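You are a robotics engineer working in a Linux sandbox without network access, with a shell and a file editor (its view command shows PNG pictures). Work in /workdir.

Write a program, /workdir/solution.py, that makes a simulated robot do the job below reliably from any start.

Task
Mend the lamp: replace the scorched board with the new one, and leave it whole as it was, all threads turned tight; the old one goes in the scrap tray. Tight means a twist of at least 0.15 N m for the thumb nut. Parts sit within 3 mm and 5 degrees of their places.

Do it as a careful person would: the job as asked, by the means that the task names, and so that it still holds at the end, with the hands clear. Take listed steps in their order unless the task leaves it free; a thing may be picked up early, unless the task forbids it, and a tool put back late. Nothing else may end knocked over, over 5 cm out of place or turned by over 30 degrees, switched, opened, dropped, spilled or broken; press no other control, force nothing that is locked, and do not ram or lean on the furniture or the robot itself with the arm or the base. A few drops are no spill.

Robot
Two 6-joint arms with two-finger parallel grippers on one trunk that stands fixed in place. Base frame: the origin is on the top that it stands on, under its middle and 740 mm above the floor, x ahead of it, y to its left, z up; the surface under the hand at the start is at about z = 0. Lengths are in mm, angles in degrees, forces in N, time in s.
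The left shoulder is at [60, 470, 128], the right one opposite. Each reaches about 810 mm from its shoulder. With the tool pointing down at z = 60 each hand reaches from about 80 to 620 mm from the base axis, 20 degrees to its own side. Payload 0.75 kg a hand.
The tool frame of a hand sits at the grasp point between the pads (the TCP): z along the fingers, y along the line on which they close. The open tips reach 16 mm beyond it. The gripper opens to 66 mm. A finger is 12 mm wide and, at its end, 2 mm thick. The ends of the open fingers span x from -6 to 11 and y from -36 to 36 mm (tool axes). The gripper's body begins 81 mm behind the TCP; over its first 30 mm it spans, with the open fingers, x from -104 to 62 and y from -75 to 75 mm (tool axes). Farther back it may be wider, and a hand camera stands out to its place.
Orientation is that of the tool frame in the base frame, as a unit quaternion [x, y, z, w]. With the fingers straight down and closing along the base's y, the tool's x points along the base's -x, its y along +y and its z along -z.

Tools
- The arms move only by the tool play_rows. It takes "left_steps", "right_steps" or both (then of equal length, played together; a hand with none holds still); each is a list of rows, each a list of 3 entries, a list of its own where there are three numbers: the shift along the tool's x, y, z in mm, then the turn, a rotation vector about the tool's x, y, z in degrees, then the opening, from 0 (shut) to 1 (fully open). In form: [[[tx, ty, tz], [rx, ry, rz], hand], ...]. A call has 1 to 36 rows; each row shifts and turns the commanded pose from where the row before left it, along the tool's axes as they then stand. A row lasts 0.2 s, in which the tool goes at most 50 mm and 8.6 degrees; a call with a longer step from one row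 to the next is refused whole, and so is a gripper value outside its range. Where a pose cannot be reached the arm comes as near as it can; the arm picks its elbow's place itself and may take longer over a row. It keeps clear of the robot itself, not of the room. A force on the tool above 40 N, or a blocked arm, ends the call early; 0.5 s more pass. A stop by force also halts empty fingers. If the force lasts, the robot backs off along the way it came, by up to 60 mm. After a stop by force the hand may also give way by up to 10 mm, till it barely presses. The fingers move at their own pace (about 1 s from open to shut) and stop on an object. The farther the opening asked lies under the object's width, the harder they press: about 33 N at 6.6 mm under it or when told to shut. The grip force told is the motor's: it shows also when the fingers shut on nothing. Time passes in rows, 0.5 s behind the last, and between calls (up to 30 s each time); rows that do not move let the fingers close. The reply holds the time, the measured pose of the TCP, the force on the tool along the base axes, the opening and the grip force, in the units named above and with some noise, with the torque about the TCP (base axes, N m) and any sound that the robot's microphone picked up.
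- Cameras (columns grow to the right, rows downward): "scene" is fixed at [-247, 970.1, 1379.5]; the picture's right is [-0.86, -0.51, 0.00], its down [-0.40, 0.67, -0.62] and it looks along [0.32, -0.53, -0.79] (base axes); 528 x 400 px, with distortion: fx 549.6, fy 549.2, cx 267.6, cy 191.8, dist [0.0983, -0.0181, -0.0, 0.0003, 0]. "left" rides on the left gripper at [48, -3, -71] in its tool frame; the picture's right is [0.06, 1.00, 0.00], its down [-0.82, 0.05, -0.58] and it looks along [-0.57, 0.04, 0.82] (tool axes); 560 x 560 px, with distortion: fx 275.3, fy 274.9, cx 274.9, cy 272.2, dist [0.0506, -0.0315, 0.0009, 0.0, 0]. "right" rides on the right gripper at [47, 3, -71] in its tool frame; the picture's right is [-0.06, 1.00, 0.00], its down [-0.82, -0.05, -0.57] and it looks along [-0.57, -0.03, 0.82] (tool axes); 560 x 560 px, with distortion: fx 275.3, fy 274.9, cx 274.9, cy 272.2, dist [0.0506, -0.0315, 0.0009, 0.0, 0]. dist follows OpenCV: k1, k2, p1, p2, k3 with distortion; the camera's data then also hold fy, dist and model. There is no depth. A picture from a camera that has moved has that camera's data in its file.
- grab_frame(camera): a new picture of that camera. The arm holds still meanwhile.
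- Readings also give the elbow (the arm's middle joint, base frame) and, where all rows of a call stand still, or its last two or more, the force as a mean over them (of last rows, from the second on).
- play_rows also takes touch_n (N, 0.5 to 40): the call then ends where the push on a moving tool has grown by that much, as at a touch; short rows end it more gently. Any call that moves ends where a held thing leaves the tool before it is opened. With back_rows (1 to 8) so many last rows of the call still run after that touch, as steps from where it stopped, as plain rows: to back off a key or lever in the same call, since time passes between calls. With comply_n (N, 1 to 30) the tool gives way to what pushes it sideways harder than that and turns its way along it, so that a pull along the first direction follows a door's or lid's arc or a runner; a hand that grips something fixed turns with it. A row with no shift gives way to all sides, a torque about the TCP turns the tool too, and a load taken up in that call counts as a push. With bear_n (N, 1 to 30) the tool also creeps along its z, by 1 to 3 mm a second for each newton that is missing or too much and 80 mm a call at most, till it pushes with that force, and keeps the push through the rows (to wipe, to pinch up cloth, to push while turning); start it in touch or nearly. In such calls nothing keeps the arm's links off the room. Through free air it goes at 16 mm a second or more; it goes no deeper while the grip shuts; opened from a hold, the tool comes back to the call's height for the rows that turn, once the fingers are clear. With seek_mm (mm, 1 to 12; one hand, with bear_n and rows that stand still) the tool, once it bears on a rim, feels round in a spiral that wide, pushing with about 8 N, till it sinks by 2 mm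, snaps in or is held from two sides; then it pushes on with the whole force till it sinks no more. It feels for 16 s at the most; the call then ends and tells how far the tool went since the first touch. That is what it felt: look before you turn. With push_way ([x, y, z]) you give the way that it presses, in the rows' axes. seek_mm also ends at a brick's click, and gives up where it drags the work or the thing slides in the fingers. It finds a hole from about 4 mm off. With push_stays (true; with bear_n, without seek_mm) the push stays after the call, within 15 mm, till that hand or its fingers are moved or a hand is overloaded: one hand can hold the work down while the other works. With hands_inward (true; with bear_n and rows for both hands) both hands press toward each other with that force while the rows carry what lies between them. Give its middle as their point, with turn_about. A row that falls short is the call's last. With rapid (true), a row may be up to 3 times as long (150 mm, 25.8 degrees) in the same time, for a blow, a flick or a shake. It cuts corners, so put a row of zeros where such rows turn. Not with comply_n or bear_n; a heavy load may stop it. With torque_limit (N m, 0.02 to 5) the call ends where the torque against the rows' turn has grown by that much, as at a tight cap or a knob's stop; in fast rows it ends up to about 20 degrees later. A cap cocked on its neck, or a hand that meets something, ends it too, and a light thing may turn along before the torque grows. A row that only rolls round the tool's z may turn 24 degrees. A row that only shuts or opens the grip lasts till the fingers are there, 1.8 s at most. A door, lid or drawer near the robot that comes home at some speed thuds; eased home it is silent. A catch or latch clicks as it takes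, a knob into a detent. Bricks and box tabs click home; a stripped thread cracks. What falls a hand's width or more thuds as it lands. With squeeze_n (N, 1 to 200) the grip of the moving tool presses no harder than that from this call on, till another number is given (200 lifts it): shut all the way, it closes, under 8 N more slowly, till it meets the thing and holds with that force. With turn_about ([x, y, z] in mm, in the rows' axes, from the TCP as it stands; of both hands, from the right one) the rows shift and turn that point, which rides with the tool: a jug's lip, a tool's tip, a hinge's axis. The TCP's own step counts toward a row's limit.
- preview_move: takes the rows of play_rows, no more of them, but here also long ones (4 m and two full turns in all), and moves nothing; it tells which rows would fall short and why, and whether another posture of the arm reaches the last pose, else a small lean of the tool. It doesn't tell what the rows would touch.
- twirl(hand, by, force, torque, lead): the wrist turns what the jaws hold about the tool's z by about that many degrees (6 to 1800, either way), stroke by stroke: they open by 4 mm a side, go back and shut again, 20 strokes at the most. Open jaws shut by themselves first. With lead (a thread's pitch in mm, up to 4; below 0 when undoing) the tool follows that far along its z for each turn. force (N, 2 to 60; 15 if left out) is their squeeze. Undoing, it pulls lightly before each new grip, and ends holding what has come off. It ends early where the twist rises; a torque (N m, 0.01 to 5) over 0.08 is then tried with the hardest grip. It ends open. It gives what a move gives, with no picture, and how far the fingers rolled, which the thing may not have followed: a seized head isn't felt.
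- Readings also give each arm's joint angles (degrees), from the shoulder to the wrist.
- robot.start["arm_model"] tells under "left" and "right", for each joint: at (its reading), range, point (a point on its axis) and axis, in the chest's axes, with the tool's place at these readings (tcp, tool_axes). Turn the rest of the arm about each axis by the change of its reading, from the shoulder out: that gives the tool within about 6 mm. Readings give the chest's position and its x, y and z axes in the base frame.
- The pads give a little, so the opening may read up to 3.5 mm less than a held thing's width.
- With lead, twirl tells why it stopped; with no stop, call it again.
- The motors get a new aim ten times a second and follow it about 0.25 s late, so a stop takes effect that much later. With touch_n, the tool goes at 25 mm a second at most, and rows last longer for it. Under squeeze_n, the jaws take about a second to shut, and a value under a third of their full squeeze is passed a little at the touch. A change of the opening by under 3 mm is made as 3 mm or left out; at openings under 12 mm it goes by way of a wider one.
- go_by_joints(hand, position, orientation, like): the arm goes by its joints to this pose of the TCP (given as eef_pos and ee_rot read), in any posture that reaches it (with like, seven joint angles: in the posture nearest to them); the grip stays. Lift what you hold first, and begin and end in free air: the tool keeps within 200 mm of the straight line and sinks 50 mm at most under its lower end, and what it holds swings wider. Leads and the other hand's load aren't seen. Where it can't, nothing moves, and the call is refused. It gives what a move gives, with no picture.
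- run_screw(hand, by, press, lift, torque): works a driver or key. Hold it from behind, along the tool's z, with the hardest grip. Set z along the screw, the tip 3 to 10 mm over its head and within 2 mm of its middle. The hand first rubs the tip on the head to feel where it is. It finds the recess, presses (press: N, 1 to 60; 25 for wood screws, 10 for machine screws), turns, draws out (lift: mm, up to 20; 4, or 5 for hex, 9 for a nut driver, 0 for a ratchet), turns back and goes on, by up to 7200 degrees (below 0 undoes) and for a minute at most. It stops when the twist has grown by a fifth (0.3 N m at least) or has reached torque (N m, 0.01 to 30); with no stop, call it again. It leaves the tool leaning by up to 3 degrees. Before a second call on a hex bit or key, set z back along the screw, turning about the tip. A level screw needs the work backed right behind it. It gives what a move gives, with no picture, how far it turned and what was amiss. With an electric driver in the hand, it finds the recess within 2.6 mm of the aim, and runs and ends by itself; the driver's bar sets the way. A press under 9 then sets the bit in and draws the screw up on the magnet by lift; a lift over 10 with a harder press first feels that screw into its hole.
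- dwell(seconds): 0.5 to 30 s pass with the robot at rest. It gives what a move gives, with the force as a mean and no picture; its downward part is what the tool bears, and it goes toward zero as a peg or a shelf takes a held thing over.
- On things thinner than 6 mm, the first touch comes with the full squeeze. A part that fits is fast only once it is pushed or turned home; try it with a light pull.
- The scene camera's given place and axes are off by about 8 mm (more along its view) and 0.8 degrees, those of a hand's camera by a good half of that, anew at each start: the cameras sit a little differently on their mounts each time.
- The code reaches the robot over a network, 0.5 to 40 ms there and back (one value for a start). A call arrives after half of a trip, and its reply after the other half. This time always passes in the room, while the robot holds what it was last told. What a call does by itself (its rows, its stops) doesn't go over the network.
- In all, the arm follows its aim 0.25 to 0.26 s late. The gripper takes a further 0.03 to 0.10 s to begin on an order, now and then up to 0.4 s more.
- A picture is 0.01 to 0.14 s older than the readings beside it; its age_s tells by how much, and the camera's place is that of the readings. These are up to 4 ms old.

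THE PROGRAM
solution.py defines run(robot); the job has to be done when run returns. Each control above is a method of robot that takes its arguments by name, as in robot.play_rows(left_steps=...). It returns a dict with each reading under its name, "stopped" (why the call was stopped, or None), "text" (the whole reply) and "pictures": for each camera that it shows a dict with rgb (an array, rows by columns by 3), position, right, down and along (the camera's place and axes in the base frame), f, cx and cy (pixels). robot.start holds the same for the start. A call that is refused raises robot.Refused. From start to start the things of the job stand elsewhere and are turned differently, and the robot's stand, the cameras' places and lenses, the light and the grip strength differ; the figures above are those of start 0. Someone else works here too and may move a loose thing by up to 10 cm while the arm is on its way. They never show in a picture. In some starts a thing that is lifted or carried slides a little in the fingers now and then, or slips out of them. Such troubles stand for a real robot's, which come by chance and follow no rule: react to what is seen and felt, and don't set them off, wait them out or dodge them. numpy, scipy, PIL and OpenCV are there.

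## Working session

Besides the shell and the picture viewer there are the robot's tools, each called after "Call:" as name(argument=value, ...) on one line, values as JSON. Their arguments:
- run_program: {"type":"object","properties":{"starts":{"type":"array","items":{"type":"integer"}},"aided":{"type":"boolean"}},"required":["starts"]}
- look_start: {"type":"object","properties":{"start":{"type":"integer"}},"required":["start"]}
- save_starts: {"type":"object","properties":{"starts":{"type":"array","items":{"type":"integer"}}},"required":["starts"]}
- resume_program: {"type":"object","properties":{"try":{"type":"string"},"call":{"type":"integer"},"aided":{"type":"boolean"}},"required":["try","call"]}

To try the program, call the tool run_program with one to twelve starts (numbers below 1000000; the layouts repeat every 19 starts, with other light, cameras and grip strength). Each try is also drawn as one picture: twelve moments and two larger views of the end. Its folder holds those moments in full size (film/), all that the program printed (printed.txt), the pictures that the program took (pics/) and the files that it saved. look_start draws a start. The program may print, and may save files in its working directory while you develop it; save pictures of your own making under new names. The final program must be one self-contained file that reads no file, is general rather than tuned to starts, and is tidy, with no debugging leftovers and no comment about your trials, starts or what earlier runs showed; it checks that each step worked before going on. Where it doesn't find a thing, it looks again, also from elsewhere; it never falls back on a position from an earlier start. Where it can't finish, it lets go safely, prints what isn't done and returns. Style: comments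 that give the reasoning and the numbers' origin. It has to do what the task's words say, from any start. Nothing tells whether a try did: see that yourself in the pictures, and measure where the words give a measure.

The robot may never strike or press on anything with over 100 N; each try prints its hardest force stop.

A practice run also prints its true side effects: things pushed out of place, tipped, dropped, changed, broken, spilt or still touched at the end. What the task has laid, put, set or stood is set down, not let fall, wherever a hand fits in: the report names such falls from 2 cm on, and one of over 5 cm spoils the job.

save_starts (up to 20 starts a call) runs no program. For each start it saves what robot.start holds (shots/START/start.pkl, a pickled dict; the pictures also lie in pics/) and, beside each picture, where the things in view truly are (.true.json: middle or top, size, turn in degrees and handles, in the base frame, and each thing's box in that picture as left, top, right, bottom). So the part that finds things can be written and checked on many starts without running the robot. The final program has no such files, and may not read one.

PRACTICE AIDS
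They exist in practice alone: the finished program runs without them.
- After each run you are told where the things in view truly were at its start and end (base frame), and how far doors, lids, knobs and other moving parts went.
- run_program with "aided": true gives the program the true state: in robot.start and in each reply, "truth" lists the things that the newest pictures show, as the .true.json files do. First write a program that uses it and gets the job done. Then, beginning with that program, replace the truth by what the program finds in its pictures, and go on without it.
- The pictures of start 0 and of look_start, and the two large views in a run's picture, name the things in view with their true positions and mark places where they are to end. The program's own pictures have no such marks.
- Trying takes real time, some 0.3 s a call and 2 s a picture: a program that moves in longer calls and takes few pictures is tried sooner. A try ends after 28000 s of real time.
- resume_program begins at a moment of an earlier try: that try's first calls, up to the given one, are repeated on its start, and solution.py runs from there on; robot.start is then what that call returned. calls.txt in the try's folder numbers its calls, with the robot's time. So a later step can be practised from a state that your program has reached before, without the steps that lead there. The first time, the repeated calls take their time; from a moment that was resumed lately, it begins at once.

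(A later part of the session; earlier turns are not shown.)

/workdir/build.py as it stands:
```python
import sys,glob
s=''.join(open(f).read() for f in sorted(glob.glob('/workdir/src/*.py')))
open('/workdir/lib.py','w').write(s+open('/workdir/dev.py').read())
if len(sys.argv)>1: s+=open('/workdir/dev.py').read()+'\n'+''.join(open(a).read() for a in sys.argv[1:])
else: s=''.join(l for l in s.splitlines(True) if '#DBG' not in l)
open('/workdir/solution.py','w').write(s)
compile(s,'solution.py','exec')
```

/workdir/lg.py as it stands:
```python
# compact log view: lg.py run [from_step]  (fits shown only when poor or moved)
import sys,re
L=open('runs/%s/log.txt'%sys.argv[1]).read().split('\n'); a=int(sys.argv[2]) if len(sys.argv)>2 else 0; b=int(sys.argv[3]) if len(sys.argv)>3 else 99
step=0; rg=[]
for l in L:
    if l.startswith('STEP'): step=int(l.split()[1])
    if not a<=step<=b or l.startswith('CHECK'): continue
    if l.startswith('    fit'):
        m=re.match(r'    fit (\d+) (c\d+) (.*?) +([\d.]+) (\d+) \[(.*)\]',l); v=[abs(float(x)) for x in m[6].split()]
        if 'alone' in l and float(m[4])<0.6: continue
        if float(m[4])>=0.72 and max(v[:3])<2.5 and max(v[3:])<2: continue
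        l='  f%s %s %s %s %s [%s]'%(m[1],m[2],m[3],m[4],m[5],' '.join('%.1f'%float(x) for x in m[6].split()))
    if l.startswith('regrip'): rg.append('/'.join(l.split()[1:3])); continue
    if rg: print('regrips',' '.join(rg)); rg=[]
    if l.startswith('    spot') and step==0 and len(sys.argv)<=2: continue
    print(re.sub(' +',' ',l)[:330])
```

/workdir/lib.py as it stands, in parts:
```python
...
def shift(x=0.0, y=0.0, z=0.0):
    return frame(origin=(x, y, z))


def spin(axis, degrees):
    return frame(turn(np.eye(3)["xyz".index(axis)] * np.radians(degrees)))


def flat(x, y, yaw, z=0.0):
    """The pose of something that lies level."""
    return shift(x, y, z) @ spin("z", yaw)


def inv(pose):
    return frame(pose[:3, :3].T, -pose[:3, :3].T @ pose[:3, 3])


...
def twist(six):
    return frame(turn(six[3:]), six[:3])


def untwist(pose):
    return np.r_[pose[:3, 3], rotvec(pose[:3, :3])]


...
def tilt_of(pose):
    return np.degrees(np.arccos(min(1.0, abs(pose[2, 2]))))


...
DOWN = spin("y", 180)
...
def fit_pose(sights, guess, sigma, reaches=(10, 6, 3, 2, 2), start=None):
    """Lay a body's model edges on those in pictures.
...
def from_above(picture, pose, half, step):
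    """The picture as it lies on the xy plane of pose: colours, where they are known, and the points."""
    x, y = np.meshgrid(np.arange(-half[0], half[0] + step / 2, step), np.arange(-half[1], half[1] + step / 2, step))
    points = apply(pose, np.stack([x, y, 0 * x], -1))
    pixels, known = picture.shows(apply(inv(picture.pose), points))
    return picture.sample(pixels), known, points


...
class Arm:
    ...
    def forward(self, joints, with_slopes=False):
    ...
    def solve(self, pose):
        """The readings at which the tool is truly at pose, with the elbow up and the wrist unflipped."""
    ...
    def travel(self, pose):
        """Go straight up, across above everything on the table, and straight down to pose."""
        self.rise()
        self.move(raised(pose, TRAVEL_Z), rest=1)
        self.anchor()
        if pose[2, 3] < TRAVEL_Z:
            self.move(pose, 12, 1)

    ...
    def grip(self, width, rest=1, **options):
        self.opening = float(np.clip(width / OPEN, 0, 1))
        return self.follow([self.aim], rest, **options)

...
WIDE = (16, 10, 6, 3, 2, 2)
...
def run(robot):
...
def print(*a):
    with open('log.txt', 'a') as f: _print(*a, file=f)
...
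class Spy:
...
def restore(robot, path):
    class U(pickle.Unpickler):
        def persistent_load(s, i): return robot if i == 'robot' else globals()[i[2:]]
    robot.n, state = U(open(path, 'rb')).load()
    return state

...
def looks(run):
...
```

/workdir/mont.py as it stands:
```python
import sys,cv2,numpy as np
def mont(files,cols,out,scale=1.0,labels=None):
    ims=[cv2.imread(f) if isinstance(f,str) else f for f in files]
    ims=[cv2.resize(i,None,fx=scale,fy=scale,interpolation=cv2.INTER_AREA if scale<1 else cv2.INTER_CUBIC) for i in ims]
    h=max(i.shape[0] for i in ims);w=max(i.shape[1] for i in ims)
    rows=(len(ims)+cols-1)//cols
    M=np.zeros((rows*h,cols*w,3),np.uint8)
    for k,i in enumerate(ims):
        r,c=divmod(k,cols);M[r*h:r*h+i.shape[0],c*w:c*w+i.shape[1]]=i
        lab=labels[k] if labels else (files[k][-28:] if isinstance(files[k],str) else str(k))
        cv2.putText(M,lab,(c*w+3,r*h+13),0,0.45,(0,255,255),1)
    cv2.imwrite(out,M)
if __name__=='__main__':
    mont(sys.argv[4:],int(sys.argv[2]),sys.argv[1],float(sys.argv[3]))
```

```bash
cd /workdir && python3 lg.py 022_start8 0 0 | head -16; echo; python3 lg.py 022_start6 0 0 | head -24;  python3 mont.py v/a.png 6 1.2 runs/022_start{1,2,3,4,5,6,7,9,10,11,12}/map.png
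```

```text
STEP 0 find the lamp and the new board call 0 t 0
 spot 6 c21 lamp case 0.99 272 [241.7 74.35 -21. ] -109.9 5.9 0.45s
 spot 12 c21 lamp case 0.96 334 [252.51 56.11 1.04] -109.7 5.5 0.44s
 spot 18 c21 lamp case 0.99 193 [256.46 37.77 7.36] -110.5 4.5 0.43s
 spot 24 c23 lamp case 0.94 328 [237.04 55.06 -4.24] -111.8 5.7 0.33s
 spot 30 c25 lamp case 0.98 295 [231.46 52.56 -4.02] -112.7 5.6 0.36s
 spot 36 c27 lamp case 0.68 288 [233.84 49.37 -2.45] 67.5 6.2 0.35s
 spot 42 c29 lamp case 0.92 311 [227.15 51.19 -4.85] -113.2 5.4 0.32s
 spot 48 c31 lamp case 0.99 340 [229.13 53.89 -5.87] -112.9 5.7 0.31s
cal left 5 [-4.29 -0.07 -0.26 5.92 1.39 1.9 -0.02 0.01 -0.12 0.01 -0.49 -0.04 1.42 -0.62 6.75] 9000.8
Could not find the lamp and the new board: the views of the lamp case do not agree.
STEP 0 find the lamp and the new board call 35 t 53
 spot 54 c51 lamp case 0.36 187 [242.56 76.15 -21.97] 69.7 2.9 0.42s
 spot 60 c51 lamp case 0.97 337 [252.45 55.72 1.07] -109.8 5.5 0.41s
 spot 66 c51 lamp case 0.99 194 [256.22 37.86 8.15] -110.4 4.5 0.41s
 spot 72 c53 lamp case 0.92 324 [237.01 55.23 -4.44] -111.9 5.8 0.33s

STEP 0 find the lamp and the new board call 0 t 0
 spot 6 c21 lamp case 0.99 327 [419.68 76.4 -1.46] -97.4 1.2 0.48s
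 spot 12 c21 lamp case 0.9 294 [424.73 64.82 9. ] -96.9 0.7 0.46s
 spot 18 c21 lamp case 0.95 314 [409.24 64.84 -4.13] -98.0 0.3 0.41s
 spot 24 c23 lamp case 0.89 278 [417.16 73.89 0.93] -97.7 1.4 0.35s
 spot 30 c25 lamp case 0.98 251 [416.38 73.71 -0.22] -97.7 1.5 0.34s
 spot 36 c27 lamp case 0.99 317 [419.99 73.65 1.1 ] -97.8 1.8 0.35s
 spot 42 c29 lamp case 0.31 100 [418.37 70.82 3.16] 85.0 3.5 0.31s
 spot 48 c31 lamp case 0.37 236 [416.2 80.11 1.24] 81.7 1.5 0.33s
Could not find the lamp and the new board: the views of the lamp case do not agree.
STEP 0 find the lamp and the new board call 35 t 52
 spot 54 c51 lamp case 0.99 319 [419.21 76.56 -1.26] -97.3 1.3 0.43s
 spot 60 c51 lamp case 0.91 296 [424.84 64.93 9.03] -96.9 0.7 0.42s
 spot 66 c51 lamp case 0.97 316 [409.52 64.73 -3.89] -98.1 0.4 0.41s
 spot 72 c53 lamp case 0.89 273 [417.23 73.99 0.82] -97.6 1.4 0.32s
 spot 78 c55 lamp case 0.99 250 [416.7 73.79 0. ] -97.7 1.6 0.31s
 spot 84 c57 lamp case 0.99 317 [420.1 73.97 1.01] -97.9 1.9 0.32s
 spot 90 c59 lamp case 0.28 119 [419.55 62.36 0.63] -96.2 3.2 0.32s
 spot 96 c61 lamp case 0.99 352 [415.04 74.54 -0.48] -98.0 1.5 0.33s
cal left 4 [-0. 0.19 -0.14 1.24 0.21 2.93 -0.01 0. -0.02 0. -0.06 0. 5.83 -1.95 3.11] 13.8
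 spot 99 c61 new board 0.99 249 [170.7 225.6 -0.01] 159.9 0.0 0.34s
 spot 102 c61 new board 0.99 250 [171.27 226.34 -0.39] 159.8 0.0 0.34s
 spot 105 c61 scrap tray 0.0 24 [ 230.5 -181.61 0.04] 62.5 0.0 0.19s
 spot 108 c61 scrap tray 0.93 43 [ 212.24 -220.28 -0.09] 62.9 0.0 0.18s
```

View /workdir/v/a.png

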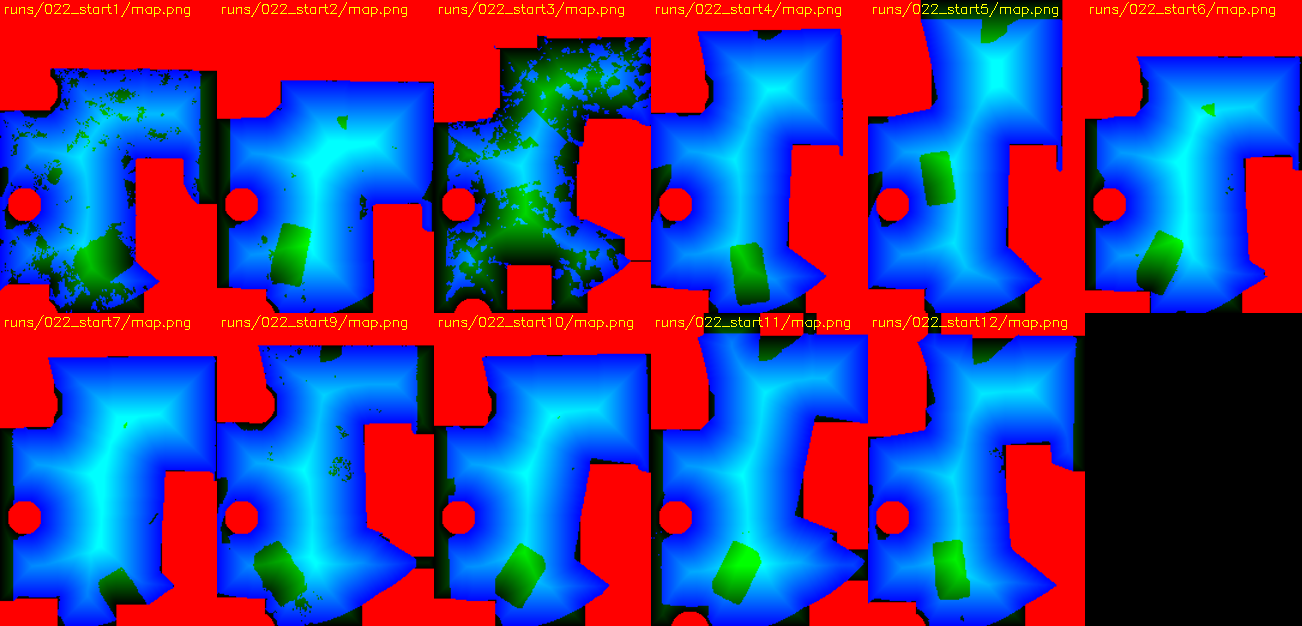

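```bash
cd /workdir && python3 build.py && python3 - <<'E'
from lib import *
import subprocess
fs=[]
for s in (1,3,9,4):
    P=looks('runs/022_start%d'%s)
    fs+=[P[2].file,P[5].file,P[8].file]
subprocess.run(['python3','mont.py','v/a.png','6','0.4']+fs)
for s in range(1,13):
    P=looks('runs/022_start%d'%s)
    out=[]
    for p in P[2:8]:
        rgb,known,pts=from_above(p,shift(*p.hand[:2,3]),(200,200),5)
        out.append(np.median(rgb[known],0).round().astype(int).tolist())
    print(s,out)
E
```

```text
1 [[120, 135, 138], [123, 142, 147], [129, 148, 152], [129, 149, 154], [128, 147, 152], [117, 135, 139]]
2 [[104, 119, 126], [114, 131, 139], [104, 121, 128], [108, 125, 133], [128, 147, 155], [114, 132, 140]]
3 [[124, 142, 143], [125, 143, 144], [126, 145, 147], [140, 158, 159], [138, 158, 161], [137, 157, 159]]
4 [[138, 158, 170], [133, 154, 166], [135, 158, 172], [145, 169, 184], [139, 163, 178], [134, 157, 171]]
5 [[168, 191, 196], [162, 192, 197], [170, 201, 206], [179, 212, 221], [170, 203, 213], [161, 193, 203]]
6 [[126, 144, 152], [127, 148, 157], [127, 149, 157], [140, 163, 173], [132, 154, 164], [143, 167, 176]]
7 [[111, 133, 141], [123, 148, 157], [112, 135, 143], [124, 149, 159], [122, 146, 156], [124, 148, 158]]
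8 [[134, 151, 155], [121, 128, 129], [124, 142, 147], [141, 160, 165], [141, 160, 166], [136, 154, 159]]
9 [[117, 134, 142], [107, 122, 128], [126, 147, 154], [125, 144, 152], [115, 133, 140], [119, 137, 144]]
10 [[143, 168, 175], [122, 142, 147], [135, 160, 168], [139, 164, 173], [138, 163, 172], [131, 156, 164]]
11 [[115, 137, 148], [123, 143, 154], [119, 144, 155], [125, 151, 163], [121, 146, 157], [125, 150, 162]]
12 [[135, 151, 158], [132, 150, 158], [148, 172, 181], [146, 169, 178], [147, 171, 181], [145, 168, 175]]
```

View /workdir/v/a.png

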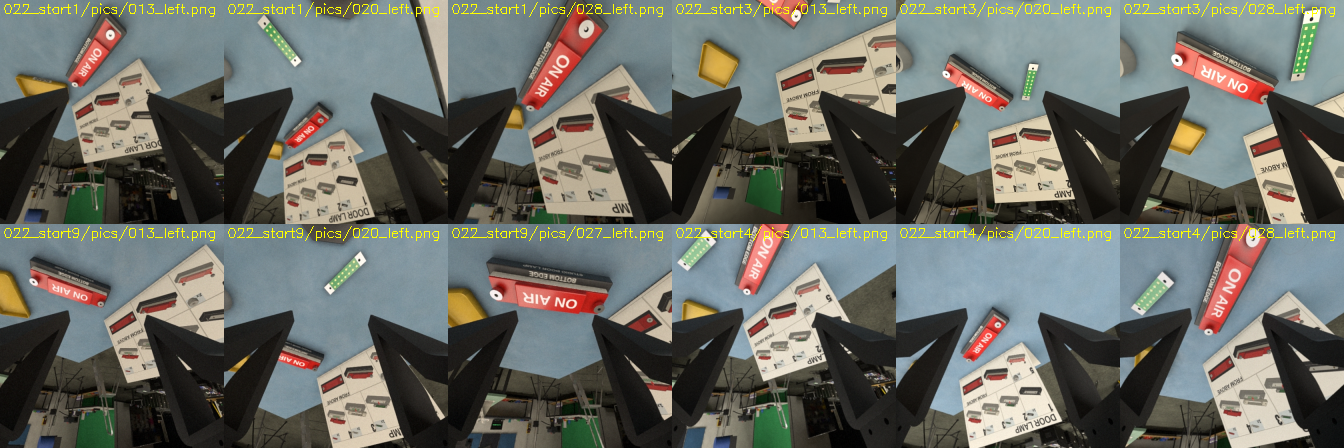

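```bash
cd /workdir && python3 lg.py 022_start2 2 2 | head -14; echo ---5; python3 lg.py 022_start5 4 4 | head -14; echo ---11; python3 lg.py 022_start11 9 9 | head -12; echo ---4; python3 lg.py 022_start4 10 10 | head -30; echo ---12; python3 lg.py 022_start12 3 3 | head -12;  python3 lg.py 022_start12 9 9 | head -16
```

```text
STEP 2 take off the second nut call 152 t 224
regrips 54.6/20.0 54.6/19.7 55.5/19.2 56.1/19.0 57.0/19.3 57.8/19.0 58.8/19.0 59.8/19.2 60.3/19.6 60.4/19.0
 f134 c244 lamp case alone 0.67 16 [-0.4 -1.6 -0.0 0.2 0.3 0.4]
 f137 c250 second nut 0.7 24 [-0.1 0.0 -0.2 -0.1 -0.2 0.0]
 f138 c252 second nut 0.65 23 [-0.2 0.0 -0.3 0.0 0.1 0.0]
lower second nut 6 [5.34 5.32] [-0.73 0.24 0.67 -0.02 0.05 -0.07]
 f139 c254 second nut 0.5 20 [-0.1 0.0 -0.2 0.0 0.1 0.0]
 f140 c254 second nut 0.5 20 [-0.1 0.0 -0.2 0.0 0.1 0.0]
Could not take off the second nut: the second nut is not to be seen in the fingers.
STEP 2 take off the second nut call 258 t 369
 f141 c262 second nut 0.69 24 [0.1 -0.0 0.2 -0.0 -0.2 -0.0]
lower second nut 6 [5.66 5.77] [ 0.91 0.39 0.29 -0.13 -0.38 -0.26]
 f143 c266 second nut 0.55 21 [-0.1 0.0 -0.1 0.0 0.1 0.0]
 f144 c266 second nut 0.55 21 [-0.1 0.0 -0.1 0.0 0.2 0.0]
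---5
STEP 4 take off the reflector call 247 t 338
 f129 c265 reflector 0.42 115 [-0.0 0.0 0.0 0.2 0.1 0.0]
 f130 c265 reflector 0.42 115 [-0.0 0.0 0.0 0.2 0.1 0.0]
Could not take off the reflector: the reflector is not to be seen in the fingers.
STEP 4 take off the reflector call 269 t 367
lower reflector 6 [6.13 5.42] [-0.2 -0.3 0.22 -0.25 0.14 -0.1 ]
lower reflector -1.5 [ 0.07 -0.15] [-0.43 -0.05 0.04 -0.11 0.26 -0.07]
---11
STEP 9 turn the first nut tight call 478 t 620
 f212 c488 first nut 0.45 21 [0.0 -0.1 -0.1 0.0 0.1 0.0]
 f213 c488 first nut 0.45 21 [0.0 -0.1 -0.1 0.0 0.1 0.0]
Could not turn the first nut tight: the first nut is not to be seen in the fingers.
STEP 9 turn the first nut tight call 492 t 637
lower first nut -1.5 [-0.67 -0.75] [-0.01 -0.6 0.71 0.2 0.17 -0.02]
regrips 60.6/20.1 59.5/20.1 58.7/20.5 57.9/20.5 57.0/20.1 56.1/20.1 55.4/19.2
 [call 558 play_rows t=738] {'torque_limit': 0.15} stopped in row 36 (left hand): the torque grew by the amount asked; the commanded pose is now the measured one
regrips 54.5/19.2
 tw 0.26 lag 1.98 at -88.1 19.2 [1.1, -1.2, -0.3]
twists [0.26] 19.2
---4
STEP 10 turn the second nut tight call 570 t 753
 f243 c592 lamp case 0.67 62 [-0.7 -0.1 0.0 0.0 0.0 -0.1]
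lower second nut -1.5 [0.43 0.61] [-0.42 0.47 -0.52 -0.42 -0.42 -0.06]
regrips 61.1/20.4 59.9/20.2 59.2/19.2 58.2/19.0
 f255 c641 second nut 0.1 5 [0.0 1.7 0.5 -0.0 -0.0 -0.0]
Could not turn the second nut tight: the second nut is not between the fingers.
STEP 10 turn the second nut tight call 646 t 847
 f256 c650 second nut 0.96 44 [-0.1 4.4 -0.5 -0.0 0.0 0.0]
regrips 57.4/19.2 56.6/19.2 55.7/19.2
 [call 669 play_rows t=890] {'torque_limit': 0.15} stopped in row 5 (left hand): the torque grew by the amount asked; the commanded pose is now the measured one
regrips 55.1/20.4
 tw 0.25 lag 1.54 at -1.8 20.4 [2.0, -4.8, -0.7]
 tw 0.21 lag 1.12 at -5.2 20.4 [0.9, -1.1, 0.2]
 tw 0.17 lag 0.97 at -8.3 20.4 [4.7, -6.8, 0.0]
 tw 0.16 lag 0.9 at -11.4 20.2 [0.1, -1.0, -0.1]
 tw 0.11 lag 0.52 at -14.8 19.9 [0.5, -0.6, 0.3]
 tw 0.03 lag 0.1 at -18.2 19.7 [0.3, 0.7, 0.7]
 tw -0.01 lag -0.27 at -21.6 19.2 [-0.5, 0.6, -0.9]
 tw 0.11 lag 0.71 at -23.6 19.2 [1.4, -3.4, 0.5]
 tw 0.26 lag 1.63 at -25.7 19.2 [0.6, -0.9, 0.4]
twists [0.25, 0.21, 0.17, 0.16, 0.11, 0.03, -0.01, 0.11, 0.26] 19.2
---12
STEP 3 take off the lens call 220 t 306
 f109 c225 lens 0.95 189 [-0.4 -2.6 -0.2 0.0 0.1 0.5]
 [call 234 play_rows t=324] {} stopped in row 5 (left hand): the held thing left the tool; the commanded pose is now the measured one
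Could not take off the lens: stopped in row 5 (left hand): the held thing left the tool; the commanded pose is now the measured one.
STEP 3 take off the lens call 238 t 327
 f114 c243 lens 0.04 3 [0.2 0.7 0.0 -0.0 0.0 -0.1]
 spot 120 c246 lens 0.99 210 [267.81 228.91 -0.3 ] -134.8 0.1 0.28s
lower lens 6 [5.57 6.05] [-0.53 -0.52 0.19 0.09 -0.12 0.33]
lower lens -1.5 [2.06 1.15] [-0.83 -0.48 -1.61 -0.11 0.26 0.14]
STEP 9 turn the first nut tight call 509 t 646
 f232 c523 first nut 0.65 25 [-0.2 0.3 0.2 -0.0 -0.0 0.0]
 f239 c537 first nut 0.87 29 [0.1 0.2 -0.6 -0.2 -4.5 -0.0]
lower first nut -1.5 [1.26 2.39] [-2.05 1.84 -1.82 -1.53 -3.38 0.22]
 f240 c540 lamp case 0.57 121 [0.2 0.1 -1.0 -0.0 0.0 -0.1]
Could not turn the first nut tight: the first nut does not sit in its place.
STEP 9 turn the first nut tight call 544 t 682
 f241 c548 first nut 0.17 11 [-2.3 -0.8 0.1 0.0 -0.0 0.0]
 spot 247 c550 lamp case 0.84 232 [336.5 122.91 -0.35] -112.6 0.1 0.32s
 f248 c553 first nut 0.13 7 [-1.8 -0.9 0.2 0.0 -0.0 0.0]
 spot 254 c555 lamp case 0.85 234 [336.47 123.05 -0.27] -112.5 0.0 0.35s
 f255 c558 first nut 0.14 8 [-1.2 -1.1 -0.2 0.0 -0.0 0.0]
 spot 261 c560 lamp case 0.83 229 [336.01 122.95 -0.26] -112.6 0.1 0.35s
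 f262 c563 first nut 0.17 9 [0.8 -1.2 -0.5 0.0 -0.0 0.0]
 spot 268 c565 lamp case 0.83 230 [336.4 122.8 -0.17] -112.6 0.1 0.35s
Could not turn the first nut tight: the first nut is not where it should be.
```

```bash
cd /workdir && python3 - <<'E'
import cv2,numpy as np
fs=['022_start2/o139','022_start11/o212','022_start12/o232','022_start12/o241','022_start4/o255','022_start5/o129']
ims=[]
for f in fs:
    im=cv2.imread('runs/%s.jpg'%f)
    im=im[300:740,330:770] if 'start5' not in f else cv2.resize(im,(440,440),interpolation=cv2.INTER_AREA)
    cv2.putText(im,f,(3,14),0,.5,(0,255,255)); ims.append(im)
cv2.imwrite('v/a.png',np.vstack([np.hstack(ims[:3]),np.hstack(ims[3:])]))
E
```

```text
(no output)
```

View /workdir/v/a.png

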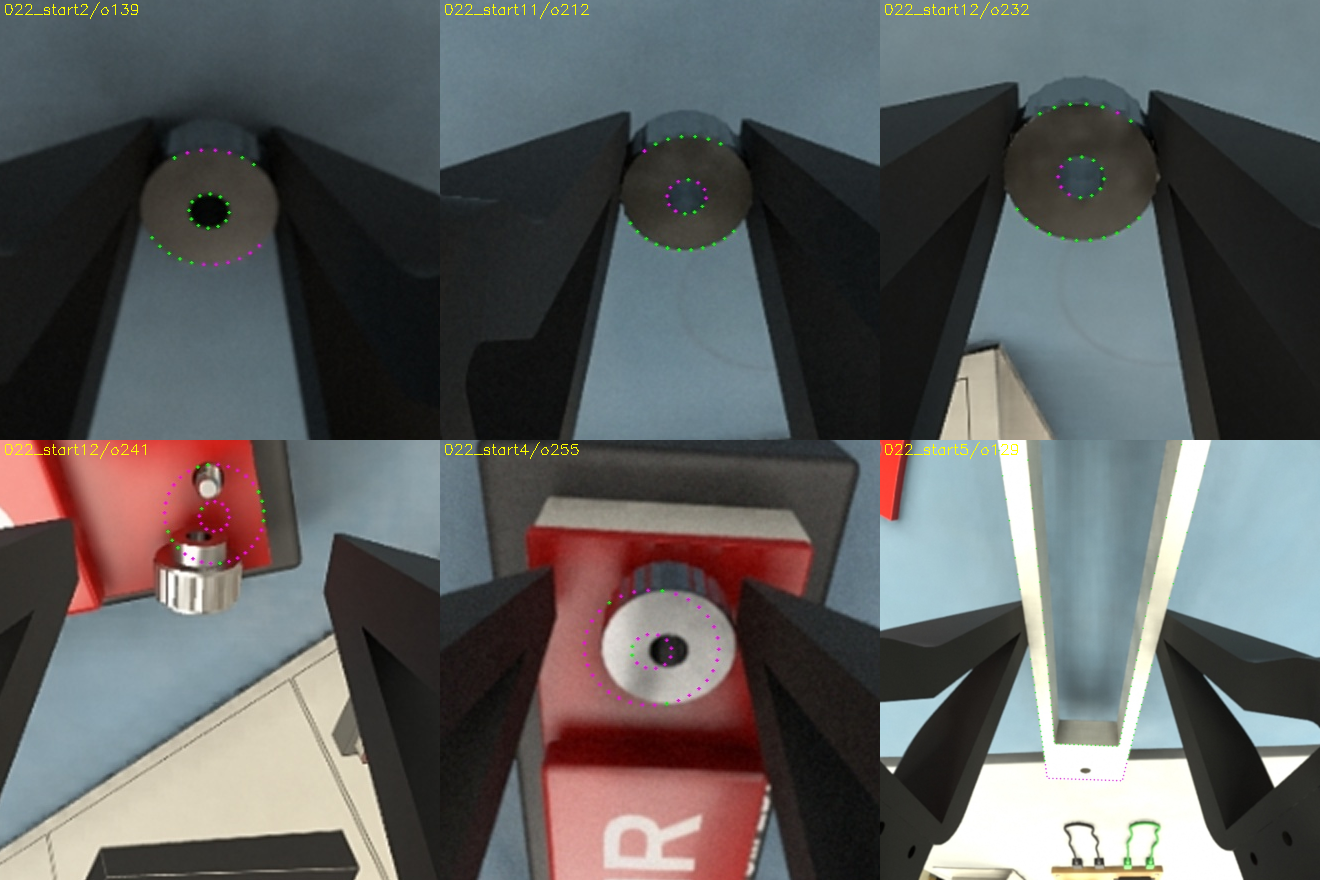

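```bash
cd /workdir && for s in 2 3 4 5 6 7 9 10 11 12; do echo "== $s: $(grep '^    fit' runs/022_start$s/log.txt | grep -v 'case\|tray' | sed 's/[][]/ /g' | awk '{n=NF; z=$(n-4); if ($(n-8)>0.6 && (z<-1.7||z>1.7)) printf "%s %s %s dz=%s; ", $3,$4,$5,z}')"; done; echo; python3 lg.py 022_start6 5 5 | head -14; echo --9; python3 lg.py 022_start9 8 8 | head; echo --10;  python3 lg.py 022_start10 10 10 | head -8; echo; grep -h "^twists" runs/022_*/log.txt; grep -h "^lower.*nut -1.5" runs/022_*/log.txt | awk 'length>0' | sed 's/  */ /g' | cut -c7- | tail -32
```

```text
== 2: 
== 3: 
== 4: c237 lens 0.95 dz=-4.24; c418 reflector 0.97 dz=-6.06; 
== 5: 
== 6: c300 lens 0.96 dz=-2.32; c400 scorched board dz=1.75; 
== 7: c480 reflector 0.88 dz=-5.25; c521 lens 0.99 dz=-3.08; c690 second nut dz=-1.9; 
== 9: c241 lens 0.98 dz=-6.12; c350 scorched board dz=2.79; c367 scorched board dz=-2.03; 
== 10: 
== 11: 
== 12: c363 scorched board dz=2.86; c412 new board dz=-2.3; 

STEP 5 lay the scorched board in the scrap tray call 332 t 461
lower scorched board 6 [4.43 4.54] [ 0.53 -0.77 1.52 0.06 -0.02 0.26]
lower scorched board -1.5 [2.08 2.98] [-0.23 -0.1 -2.53 0.46 0.02 0.4 ]
Could not lay the scorched board in the scrap tray: something lies under the scorched board.
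STEP 5 lay the scorched board in the scrap tray call 360 t 492
lower scorched board 6 [5.78 5.46] [ 0.54 -0.92 0.38 -0.17 -0.01 -0.12]
lower scorched board -1.5 [2.07 3.11] [ 0.25 -0.17 -2.59 0.53 -0.1 -0.12]
Could not lay the scorched board in the scrap tray: something lies under the scorched board.
STEP 5 lay the scorched board in the scrap tray call 373 t 506
Could not lay the scorched board in the scrap tray: no bare place for the scorched board.
STEP 5 lay the scorched board in the scrap tray call 377 t 510
Could not lay the scorched board in the scrap tray: no bare place for the scorched board.
STEP 5 lay the scorched board in the scrap tray call 381 t 514
Could not lay the scorched board in the scrap tray: no bare place for the scorched board.
--9
STEP 8 put back the lens call 449 t 613
 f207 c471 lamp case 0.0 0 [0.0 0.0 0.0 0.0 0.0 0.0]
lower lens 9.0 [13.68 16.71] [-1.29 1.15 -6.2 0.83 -0.65 -0.38]
Could not put back the lens: the lens does not go on.
STEP 8 put back the lens call 485 t 657
 f213 c494 lamp case 0.0 0 [0.0 0.0 0.0 0.0 0.0 0.0]
lower lens 9.0 [ 7.14 11.59] [ 0.2 -0.47 -0.36 0.11 -1.48 0.17]
lower lens -1.5 [0.23 1.94] [-0.18 -0.27 -1.08 0.07 -0.56 0.29]
 f217 c511 lamp case alone 0.67 77 [0.0 -0.2 0.0 0.0 -0.0 -0.0]
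--10
STEP 10 turn the second nut tight call 558 t 742
 f250 c579 lamp case alone 0.67 16 [-0.1 0.2 -0.0 -0.0 0.0 0.1]
lower second nut -1.5 [2.77 2.75] [-0.24 0.75 -2.76 0. 0.11 0.08]
Could not turn the second nut tight: the second nut does not go on.
STEP 10 turn the second nut tight call 595 t 779
lower second nut -1.5 [-0.52 -0.61] [-0.03 -0.07 0.56 0.29 0.07 0.09]
 f260 c610 lamp case alone 0.67 27 [-0.0 -0.0 0.0 0.0 -0.0 0.0]
regrips 61.6/19.9 60.6/19.5 59.9/19.5 59.1/19.1 58.2/19.1 57.4/19.1 56.4/19.1

twists [0.16, 0.12, 0.07, 0.01, 0.1, 0.25, 0.38] 19.1
twists [0.02, -0.05, 0.09, 0.23, 0.26] 19.1
twists [0.26] 19.2
twists [-0.01, 0.04, 0.06, 0.07, 0.04, 0.03, 0.05, 0.01, 0.02, 0.02, 0.04, 0.08] 19.2
twists [0.23, 0.23, 0.27] 19.2
twists [0.02, 0.1, 0.28] 19.2
twists [0.25, 0.21, 0.17, 0.16, 0.11, 0.03, -0.01, 0.11, 0.26] 19.2
twists [0.26] 19.2
twists [0.23, 0.27] 19.4
twists [0.05, 0.0, 0.06, 0.18, 0.31] 19.1
twists [0.25, 0.24, 0.14, 0.14, 0.06, 0.05, -0.05, 0.04, 0.13, 0.39] 19.0
first nut -1.5 [-0.97 -1. ] [0.03 0.13 0.99 0.06 0.09 0.14]
second nut -1.5 [-0.63 -0.72] [-0.8 0.32 0.68 0.11 0.26 -0.04]
first nut -1.5 [-0.23 -0.34] [0.46 0.24 0.29 0.29 0.22 0.02]
second nut -1.5 [2.77 2.75] [-0.24 0.75 -2.76 0. 0.11 0.08]
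second nut -1.5 [-0.52 -0.61] [-0.03 -0.07 0.56 0.29 0.07 0.09]
first nut -1.5 [-0.93 -0.86] [-1.18 0.26 0.9 -0.14 -0.2 -0.06]
second nut -1.5 [-0.31 -0.28] [-0.66 -0.05 0.29 -0.14 -0.14 0.05]
first nut -1.5 [-0.67 -0.75] [-0.01 -0.6 0.71 0.2 0.17 -0.02]
second nut -1.5 [-0.76 -1.01] [-0.21 0.06 0.89 0.71 0.41 0.01]
first nut -1.5 [0.87 0.84] [-0.64 -0.44 -0.86 -0.05 0.1 -0.09]
second nut -1.5 [1.34 1.3 ] [-0.88 -0.18 -1.32 -0.11 0.13 0.09]
first nut -1.5 [1.26 2.39] [-2.05 1.84 -1.82 -1.53 -3.38 0.22]
first nut -1.5 [-0.95 -1.03] [-0.32 -1.3 0.99 0.14 0.27 0.1 ]
first nut -1.5 [0.02 0.08] [-0.41 0.12 -0.05 -0.29 -0.03 0.15]
first nut -1.5 [-0.68 -0.67] [-0.06 0.12 0.67 -0.11 -0.01 0.12]
second nut -1.5 [-1.47 -1.45] [ 0.14 -0.04 1.46 0.06 -0.05 0.05]
first nut -1.5 [-0.13 -0.22] [-0.23 0.3 0.18 0.15 0.23 0.04]
second nut -1.5 [0.43 0.61] [-0.42 0.47 -0.52 -0.42 -0.42 -0.06]
first nut -1.5 [-1.08 -1.16] [-0.93 -0.14 1.12 0.06 0.28 -0.04]
second nut -1.5 [-0.11 -0.22] [-0.49 0.51 0.16 -0.15 0.37 0.34]
first nut -1.5 [-0.96 -0.9 ] [-0.02 0.16 0.93 0.01 -0.18 -0.15]
second nut -1.5 [-0.77 -0.64] [ 0.94 0.14 0.7 -0.05 -0.45 -0.22]
first nut -1.5 [-0.31 -0.35] [-1.04 0.07 0.33 0.17 0.11 -0.03]
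second nut -1.5 [-0.2 -0.22] [-0.72 -0.19 0.21 -0.11 0.09 0.02]
first nut -1.5 [-0.26 -0.18] [ 0.07 -0.6 0.22 -0.24 -0.15 -0.13]
second nut -1.5 [-0.45 -0.44] [ 0.54 -0.18 0.45 -0.08 0.05 -0.09]
first nut -1.5 [-1.75 -1.77] [-0.47 0.1 1.76 -0.03 0.06 0.31]
second nut -1.5 [-1.42 -1.37] [-0.23 -0.31 1.39 -0.07 -0.17 -0.27]
first nut -1.5 [-0.52 -0.45] [-0.07 -0.47 0.48 -0.17 -0.17 0.05]
second nut -1.5 [0.64 0.61] [-0.35 0.82 -0.62 0.18 -0.14 -0.12]
```

```bash
cd /workdir && cat > t13.py <<'E'
from lib import *
import sys
from multiprocessing import Pool
M={'scorched board':(board_edges,12),'new board':(board_edges,12),'reflector':(reflector_edges,18),'lens':(lens_edges,15)}
def go(s):
    run='runs/022_start%d'%s
    class R: pass
    job=restore(R(),run+'/ck_1.pkl'); arm=job.left
    obs=[]
    for p in looks(run):
        if p.side!='left' or p.n<20: continue
        mount=inv(p.hand)@p.pose
        cam=arm.forward(p.joints+arm.offsets)@arm.mount
        for t in p.truth:
            for k,(e,h) in M.items():
                if 'centre' in t and k in t['name'] and t['tilt']<1:
                    z=t['centre'][2]-h/2; zz=min((0,32,50),key=lambda a:abs(a-z))
                    if abs(zz-z)>0.6 or (zz==32 and k!='reflector') or np.hypot(*(np.array(t['centre'][:2])-p.hand[:2,3]))>200: continue
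                    g=flat(t['centre'][0],t['centre'][1],t['yaw'],zz)
                    f=fit_pose([(p,cam,e)],g,(10,10,10,3,3,3),(24,)+WIDE)
                    if f.share>0.88 and f.count>130:
                        C=np.linalg.inv(f.firmness)*0.5+np.diag((np.array([.4,.4,.15,.1,.1,.35])/D)**2)
                        obs.append((p.joints,inv(cam)@f.pose,g,np.linalg.cholesky(np.linalg.inv(C)).T))
    def res(x):
        r=[x[:6]/5,x[6:9]/2,x[9:12]/.3]
        for j,c,g,W in obs: r.append(W@untwist(inv(arm.forward(j+x[:6])@twist(x[6:12]/D)@arm.mount@c)@g))
        return np.concatenate(r)
    r=least_squares(res,np.r_[arm.offsets,np.zeros(6)],loss='soft_l1')
    C=np.linalg.inv(r.jac.T@r.jac)
    return s,len(obs),arm.offsets.round(2),r.x.round(2),np.sqrt(np.diag(C))[:6].round(2),round(2*r.cost/len(obs),1)
with Pool(4) as P:
    for o in P.map(go,(4,5,6,7,9,10,11,12)): print(*o)
E
nproc; time python3 t13.py
```

```text
2
4 25 [ 0.    0.1   0.02 -3.35  0.68 -4.3 ] [ 1.13  0.78 -1.   -3.74  1.05 -4.29  0.59 -1.06 -0.54 -0.06 -0.2   0.01] [0.04 0.08 0.13 0.06 0.18 0.31] 11.4
5 14 [-0.   -0.29  0.43 -0.71 -2.59 -2.8 ] [-0.65 -0.11  1.43  1.9  -3.16 -4.34  1.78 -0.19 -6.09 -1.11  1.54  0.01] [0.09 0.06 0.41 0.21 0.5  0.35] 10.2
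6 32 [-0.    0.19 -0.14  1.24  0.21  2.93] [-0.46 -0.14  0.36  0.95 -0.05  2.84  0.06  0.65 -0.19  0.28  0.01 -0.01] [0.04 0.04 0.08 0.05 0.09 0.31] 8.6
7 43 [-0.   -0.45  0.64 -1.19  0.6  -1.06] [ 0.04  0.22 -0.51 -1.05  1.03 -1.32  0.62 -0.76  0.18 -0.28 -0.06  0.  ] [0.03 0.04 0.1  0.05 0.11 0.31] 7.9
9 7 [-0.   -0.14  0.43  0.37  3.5  -2.32] [ -0.1    0.68   0.36   0.26   3.05  -2.4  -12.79  -2.92  -6.89  -0.    -0.27   0.  ] [0.1  0.11 0.26 0.15 0.33 0.38] 5.6
10 16 [ 0.    0.    0.   -2.93  1.32 -2.18] [ 0.76  0.83 -1.63 -2.97  2.26 -2.6   0.48 -0.71  1.98  0.1  -0.11  0.01] [0.05 0.06 0.12 0.08 0.15 0.32] 8.9
11 29 [-0.    0.22 -0.4   2.39 -0.3  -1.72] [-0.86 -0.33  0.84  2.34 -0.88 -1.76  0.07  0.02 -2.48 -0.01 -0.14  0.01] [0.03 0.04 0.08 0.06 0.09 0.31] 4.9
12 43 [ 0.   -0.53  0.29  3.02 -1.85  2.92] [-0.78 -1.3   0.81  3.3  -1.43  3.3   0.75  0.13  1.87 -0.15 -0.15 -0.01] [0.04 0.09 0.11 0.05 0.13 0.31] 12.6
real	0m26.631s
user	0m47.726s
sys	0m2.723s
```

```bash
cd /workdir && python3 lg.py 022_start5 6 6 | head -8; grep -n "STEP 6" -A6 runs/022_start5/log.txt | head -9 | cut -c1-140; python3 - <<'E'
from lib import *
import subprocess
P=looks('runs/022_start5')
Q=[p for p in P if p.n>318][:6]
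for p in Q: print(p.n,p.hand[:3,3].round(1),tilt_of(p.hand).round(1),p.joints.round(0))
class R: pass
job=restore(R(),'runs/022_start5/ck_1.pkl'); print(job.left.range.tolist(), job.left.pivots.round().tolist())
subprocess.run(['python3','mont.py','v/a.png','3','0.7']+[p.file for p in Q[:2]]+['runs/022_start5/film/'+sorted(os.listdir('runs/022_start5/film'))[-3]])
E
```

```text
STEP 6 fit the new board call 314 t 419
Could not fit the new board: the fingers missed the new board.
STEP 6 fit the new board call 333 t 464
Could not fit the new board: the fingers missed the new board.
STEP 6 fit the new board call 351 t 505
Could not fit the new board: the fingers missed the new board.
STEP 6 fit the new board call 369 t 546
Could not fit the new board: the fingers missed the new board.
133:STEP 6 fit the new board call 314 t 419
134-CHECKPOINT 6 call 314 t 419.1
135-    fit 145 c320 new board  0.97 245 [-0.15 -0.44 -1.27 -0.   -0.06 -0.02] 0.01s
136-    fit 146 c322 new board  0.99 250 [ 0.21 -0.06 -0.05 -0.   -0.04  0.05] 0.02s
137-Could not fit the new board: the fingers missed the new board.
138:STEP 6 fit the new board call 333 t 464
139-    fit 147 c338 new board  0.96 234 [-0.09  0.05 -0.11 -0.   -0.06 -0.1 ] 0.02s
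140-    fit 148 c340 new board  0.97 239 [ 0.03  0.22 -0.03  0.   -0.05  0.02] 0.02s
141-Could not fit the new board: the fingers missed the new board.
320 [ 86.6 338.3 105.5] 0.2 [ 79. -41. 148.   1.  76. -88.]
322 [ 86.5 338.2 104.7] 0.2 [ 79. -41. 148.   1.  75. -88.]
338 [ 85.6 338.2 104.6] 0.1 [ 79. -41. 148.   1.  75. -87.]
340 [ 85.6 338.3 104.4] 0.1 [ 79. -41. 148.   1.  75. -87.]
356 [ 85.6 338.7 105.2] 0.2 [ 79. -41. 148.   0.  76. -87.]
358 [ 85.3 338.5 104.2] 0.3 [ 79. -41. 148.   0.  75. -87.]
[[-175.0, 175.0], [-104.0, 70.0], [2.0, 178.0], [-175.0, 175.0], [-105.0, 126.0], [-175.0, 175.0]] [[60.0, 470.0, 80.0], [60.0, 470.0, 128.0], [2.0, 485.0, 428.0], [195.0, 434.0, 449.0], [291.0, 409.0, 459.0], [289.0, 409.0, 355.0]]
```

View /workdir/v/a.png

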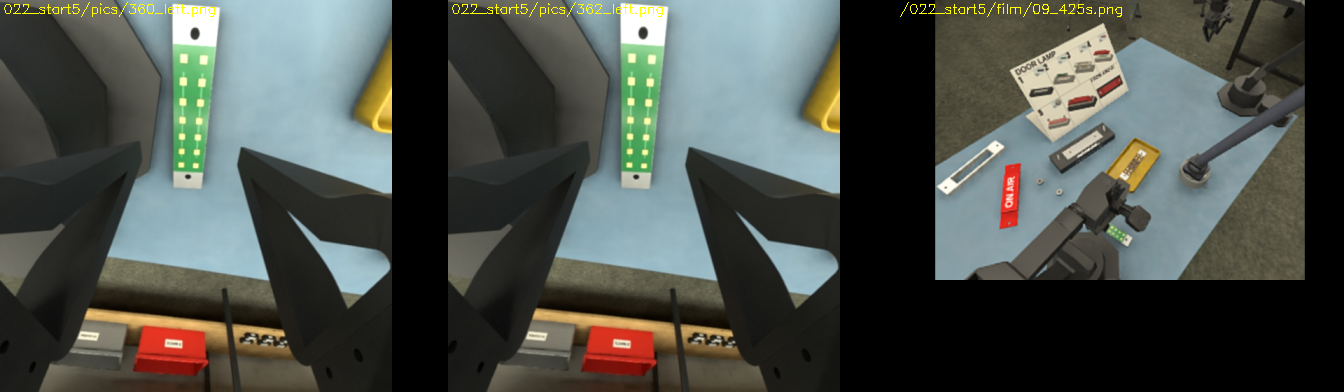

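```bash
cd /workdir && cat > x8.py <<'E'
def run(robot):
    robot = Spy(robot)
    job = restore(robot, '/workdir/runs/022_start5/ck_6.pkl'); arm = job.left; arm.robot = robot
    b = job.new.pose
    arm.travel(shift(30,-60,150) @ b @ DOWN)
    arm.grip(42)
    for yaw in (0,180):
      for along, pitch, lean in ((0,0,0),(55,0,0),(-55,0,0),(0,0,10),(0,0,-10),(50,0,10),(-50,0,10),(50,0,-10),(-50,0,-10),(0,0,18),(0,0,-18),(-30,20,0),(-30,35,0),(-45,20,0),(-45,35,0),(0,45,0),(0,35,0),(30,-20,0),(30,-35,0),(45,-25,0),(0,-35,0)):
        goal = b @ spin('z', yaw) @ shift(along, 0, 18) @ spin('y', -pitch) @ spin('x', lean) @ DOWN
        j = arm.solve(goal)
        st = untwist(inv(arm.forward(arm.command)) @ arm.forward(j))
        r = robot._r.preview_move(left_steps=[[st[:3].tolist(), np.degrees(st[3:]).tolist(), 42/66]])
        print(yaw, along, pitch, lean, j.round(), r['text'][:330].replace('\n',' / '))
E
python3 build.py x8.py
```

```text
(no output)
```

Call:
resume_program(try="022_start5", call=314, aided=true)

```text
start 5: the program ran to its end; ended at 427 s after 46 calls; force stops 0; side effects: none; picture: runs/023_start5/film.png
truly, at the start (base frame, mm): lamp case middle [372.0, 190.0, 33.0], turned -97.0 degrees; new board middle [78.0, 339.0, 6.0], turned -169.0 degrees; lamp reflector middle [372.0, 190.0, 41.0], turned -97.0 degrees; lamp lens middle [372.0, 190.0, 57.0], turned -97.0 degrees; thumb nut middle [384.0, 292.0, 63.0], turned -97.0 degrees; thumb nut middle [360.0, 87.0, 63.0], turned -97.0 degrees; scrap tray top [182.0, 116.0, 4.0], turned 99.0 degrees; scrap tray middle [182.0, 116.0, 14.0], turned 99.0 degrees
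truly, at the end (base frame, mm): lamp case middle [371.0, 190.0, 33.0], turned -96.0 degrees; new board middle [78.0, 339.0, 6.0], turned -169.0 degrees; lamp reflector middle [593.0, 507.0, 9.0], turned -81.0 degrees; lamp lens middle [413.0, 478.0, 8.0], turned -36.0 degrees; thumb nut middle [373.0, 389.0, 8.0], turned -7.0 degrees; thumb nut middle [293.0, 369.0, 8.0], turned -28.0 degrees; scorched board middle [181.0, 117.0, 10.0], turned -81.0 degrees; scrap tray top [182.0, 116.0, 4.0], turned 99.0 degrees; scrap tray middle [182.0, 116.0, 14.0], turned 99.0 degrees
```

```bash
cd /workdir && head -3 runs/023_start5/log.txt; tail -n +4 runs/023_start5/log.txt | sed 's/  */ /g' | cut -c1-175
```

```text
0 0 0 0 [ 79. -27. 160.   1.  50.  93.] left hand would fall short: row 1 (row 1: the arm would meet the robot's body; short by 44.0 mm and 0.0 degrees; no clear posture reaches the last pose from here)
0 55 0 0 [ 57. -25. 158.   1.  49.  70.] left hand would fall short: row 1 (row 1: the arm would meet the robot's body; short by 38.0 mm and 0.0 degrees; no clear posture reaches the last pose from here)
0 -55 0 0 [101. -25. 158.   1.  49. 115.] left hand would fall short: row 1 (row 1: the arm would meet the robot's body; short by 50.0 mm and 0.0 degrees; no clear posture reaches the last pose from here)
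0 0 0 10 [ 79. -18. 154. 1. 56. 93.] left hand would fall short: row 1 (row 1: the arm would meet the robot's body; short by 34.0 mm and 2.0 degrees; no clear posture reaches 
0 0 0 -10 [ 79. -37. 166. 1. 44. 93.] left hand would fall short: row 1 (row 1: the arm would meet the robot's body; short by 51.0 mm and 3.0 degrees; no clear posture reaches
0 50 0 10 [ 63. -17. 153. -3. 56. 79.] left hand would fall short: row 1 (row 1: the arm would meet the robot's body; short by 28.0 mm and 2.0 degrees; no clear posture reache
0 -50 0 10 [ 96. -17. 153. 4. 56. 107.] left hand would fall short: row 1 (row 1: the arm would meet the robot's body; short by 41.0 mm and 3.0 degrees; no clear posture reach
0 50 0 -10 [ 52. -33. 164. 8. 43. 61.] left hand would fall short: row 1 (row 1: the arm would meet the robot's body; short by 45.0 mm and 3.0 degrees; no clear posture reache
0 -50 0 -10 [106. -33. 164. -6. 43. 125.] left hand would fall short: row 1 (row 1: the arm would meet the robot's body; short by 56.0 mm and 3.0 degrees; no clear posture rea
0 0 0 18 [ 79. -11. 150. 1. 62. 93.] left hand would fall short: row 1 (row 1: the arm would meet the robot's body; short by 22.0 mm and 3.0 degrees; no clear posture reaches 
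0 0 0 -18 [ 79. -46. 170. 1. 40. 93.] left hand would fall short: row 1 (row 1: the arm would meet the robot's body; short by 56.0 mm and 6.0 degrees; no clear posture reaches
0 -30 20 0 [115. -17. 156. -19. 57. 143.] left hand would fall short: row 1 (row 1: the arm would meet the robot's body; short by 43.0 mm and 7.0 degrees; no clear posture rea
0 -30 35 0 [126. -5. 151. -25. 66. 158.] left hand would fall short: row 1 (row 1: the arm would meet the robot's body; short by 45.0 mm and 11.0 degrees; no clear posture rea
0 -45 20 0 [119. -15. 154. -18. 58. 146.] left hand would fall short: row 1 (row 1: the arm would meet the robot's body; short by 46.0 mm and 7.0 degrees; no clear posture rea
0 -45 35 0 [129. -3. 149. -23. 67. 159.] left hand would fall short: row 1 (row 1: the arm would meet the robot's body; short by 46.0 mm and 11.0 degrees; no clear posture rea
0 0 45 0 [126. 1. 153. -31. 69. 163.] left hand would fall short: row 1 (row 1: the arm would meet the robot's body; short by 48.0 mm and 15.0 degrees; no clear posture reache
0 0 35 0 [120. -8. 155. -29. 64. 155.] left hand would fall short: row 1 (row 1: the arm would meet the robot's body; short by 47.0 mm and 12.0 degrees; no clear posture reach
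0 30 -20 0 [ 43. -17. 156. 20. 57. 43.] left hand would fall short: row 1 (row 1: the arm would meet the robot's body; short by 38.0 mm and 6.0 degrees; no clear posture reach
0 30 -35 0 [ 32. -5. 151. 27. 66. 28.] left hand would fall short: row 1 (row 1: the arm would meet the robot's body; short by 35.0 mm and 9.0 degrees; no clear posture reache
0 45 -25 0 [ 35. -11. 152. 22. 61. 35.] left hand would fall short: row 1 (row 1: the arm would meet the robot's body; short by 31.0 mm and 6.0 degrees; no clear posture reach
0 0 -35 0 [ 39. -8. 155. 31. 64. 31.] left hand would fall short: row 1 (row 1: the arm would meet the robot's body; short by 40.0 mm and 10.0 degrees; no clear posture reache
180 0 0 0 [ 79. -27. 160. 1. 50. -87.] left hand would fall short: row 1 (row 1: the arm would meet the robot's body; short by 41.0 mm and 49.0 degrees; no clear posture reach
180 55 0 0 [102. -25. 158. 1. 49. -65.] left hand would fall short: row 1 (row 1: the arm would meet the robot's body; short by 39.0 mm and 42.0 degrees; no clear posture reac
180 -55 0 0 [ 57. -25. 158. 1. 49. -109.] left hand would fall short: row 1 (row 1: the arm would meet the robot's body; short by 37.0 mm and 44.0 degrees; no clear posture re
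180 0 0 10 [ 79. -37. 166. 1. 44. -87.] left hand would fall short: row 1 (row 1: the arm would meet the robot's body; short by 47.0 mm and 56.0 degrees; no clear posture reac
180 0 0 -10 [ 79. -18. 154. 1. 56. -87.] left hand would fall short: row 1 (row 1: the arm would meet the robot's body; short by 33.0 mm and 39.0 degrees; no clear posture rea
180 50 0 10 [106. -33. 164. -6. 43. -55.] left hand would fall short: row 1 (row 1: the arm would meet the robot's body; short by 45.0 mm and 50.0 degrees; no clear posture re
180 -50 0 10 [ 52. -33. 164. 8. 43. -119.] left hand would fall short: row 1 (row 1: the arm would meet the robot's body; short by 41.0 mm and 49.0 degrees; no clear posture r
180 50 0 -10 [ 96. -17. 153. 4. 56. -73.] left hand would fall short: row 1 (row 1: the arm would meet the robot's body; short by 33.0 mm and 36.0 degrees; no clear posture re
180 -50 0 -10 [ 63. -17. 153. -3. 56. -101.] left hand would fall short: row 1 (row 1: the arm would meet the robot's body; short by 30.0 mm and 36.0 degrees; no clear posture
180 0 0 18 [ 79. -46. 170. 0. 40. -87.] left hand would fall short: row 1 (row 1: the arm would meet the robot's body; short by 52.0 mm and 61.0 degrees; no clear posture reac
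180 0 0 -18 [ 79. -11. 150. 1. 62. -87.] left hand would fall short: row 1 (row 1: the arm would meet the robot's body; short by 20.0 mm and 24.0 degrees; no clear posture rea
180 -30 20 0 [ 43. -17. 156. 20. 57. -137.] left hand would fall short: row 1 (row 1: joint 6 at its end (1 is at the shoulder); short by 55.0 mm and 70.0 degrees; no clear po
180 -30 35 0 [ 32. -5. 152. 27. 66. -152.] left hand would fall short: row 1 (row 1: joint 6 at its end (1 is at the shoulder); short by 44.0 mm and 57.0 degrees; no clear pos
180 -45 20 0 [ 39. -15. 154. 19. 58. -140.] left hand would fall short: row 1 (row 1: joint 6 at its end (1 is at the shoulder); short by 54.0 mm and 68.0 degrees; no clear po
180 -45 35 0 [ 29. -3. 149. 25. 67. -154.] left hand would fall short: row 1 (row 1: joint 6 at its end (1 is at the shoulder); short by 41.0 mm and 53.0 degrees; no clear pos
180 0 45 0 [ 33. 0. 153. 33. 69. -158.] left hand would fall short: row 1 (row 1: joint 6 at its end (1 is at the shoulder); short by 39.0 mm and 52.0 degrees; no clear postur
180 0 35 0 [ 39. -9. 156. 31. 63. -149.] left hand would fall short: row 1 (row 1: joint 6 at its end (1 is at the shoulder); short by 48.0 mm and 61.0 degrees; no clear postu
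180 30 -20 0 [115. -17. 156. -19. 57. -37.] left hand would fall short: row 1 (row 1: the arm would meet the robot's body; short by 35.0 mm and 41.0 degrees; no clear posture 
180 30 -35 0 [126. -5. 151. -25. 66. -22.] left hand would fall short: row 1 (row 1: the arm would meet the robot's body; short by 30.0 mm and 35.0 degrees; no clear posture r
180 45 -25 0 [123. -11. 152. -20. 61. -29.] left hand would fall short: row 1 (row 1: the arm would meet the robot's body; short by 31.0 mm and 35.0 degrees; no clear posture 
180 0 -35 0 [120. -8. 155. -29. 64. -25.] left hand would fall short: row 1 (row 1: the arm would meet the robot's body; short by 33.0 mm and 41.0 degrees; no clear posture re
```

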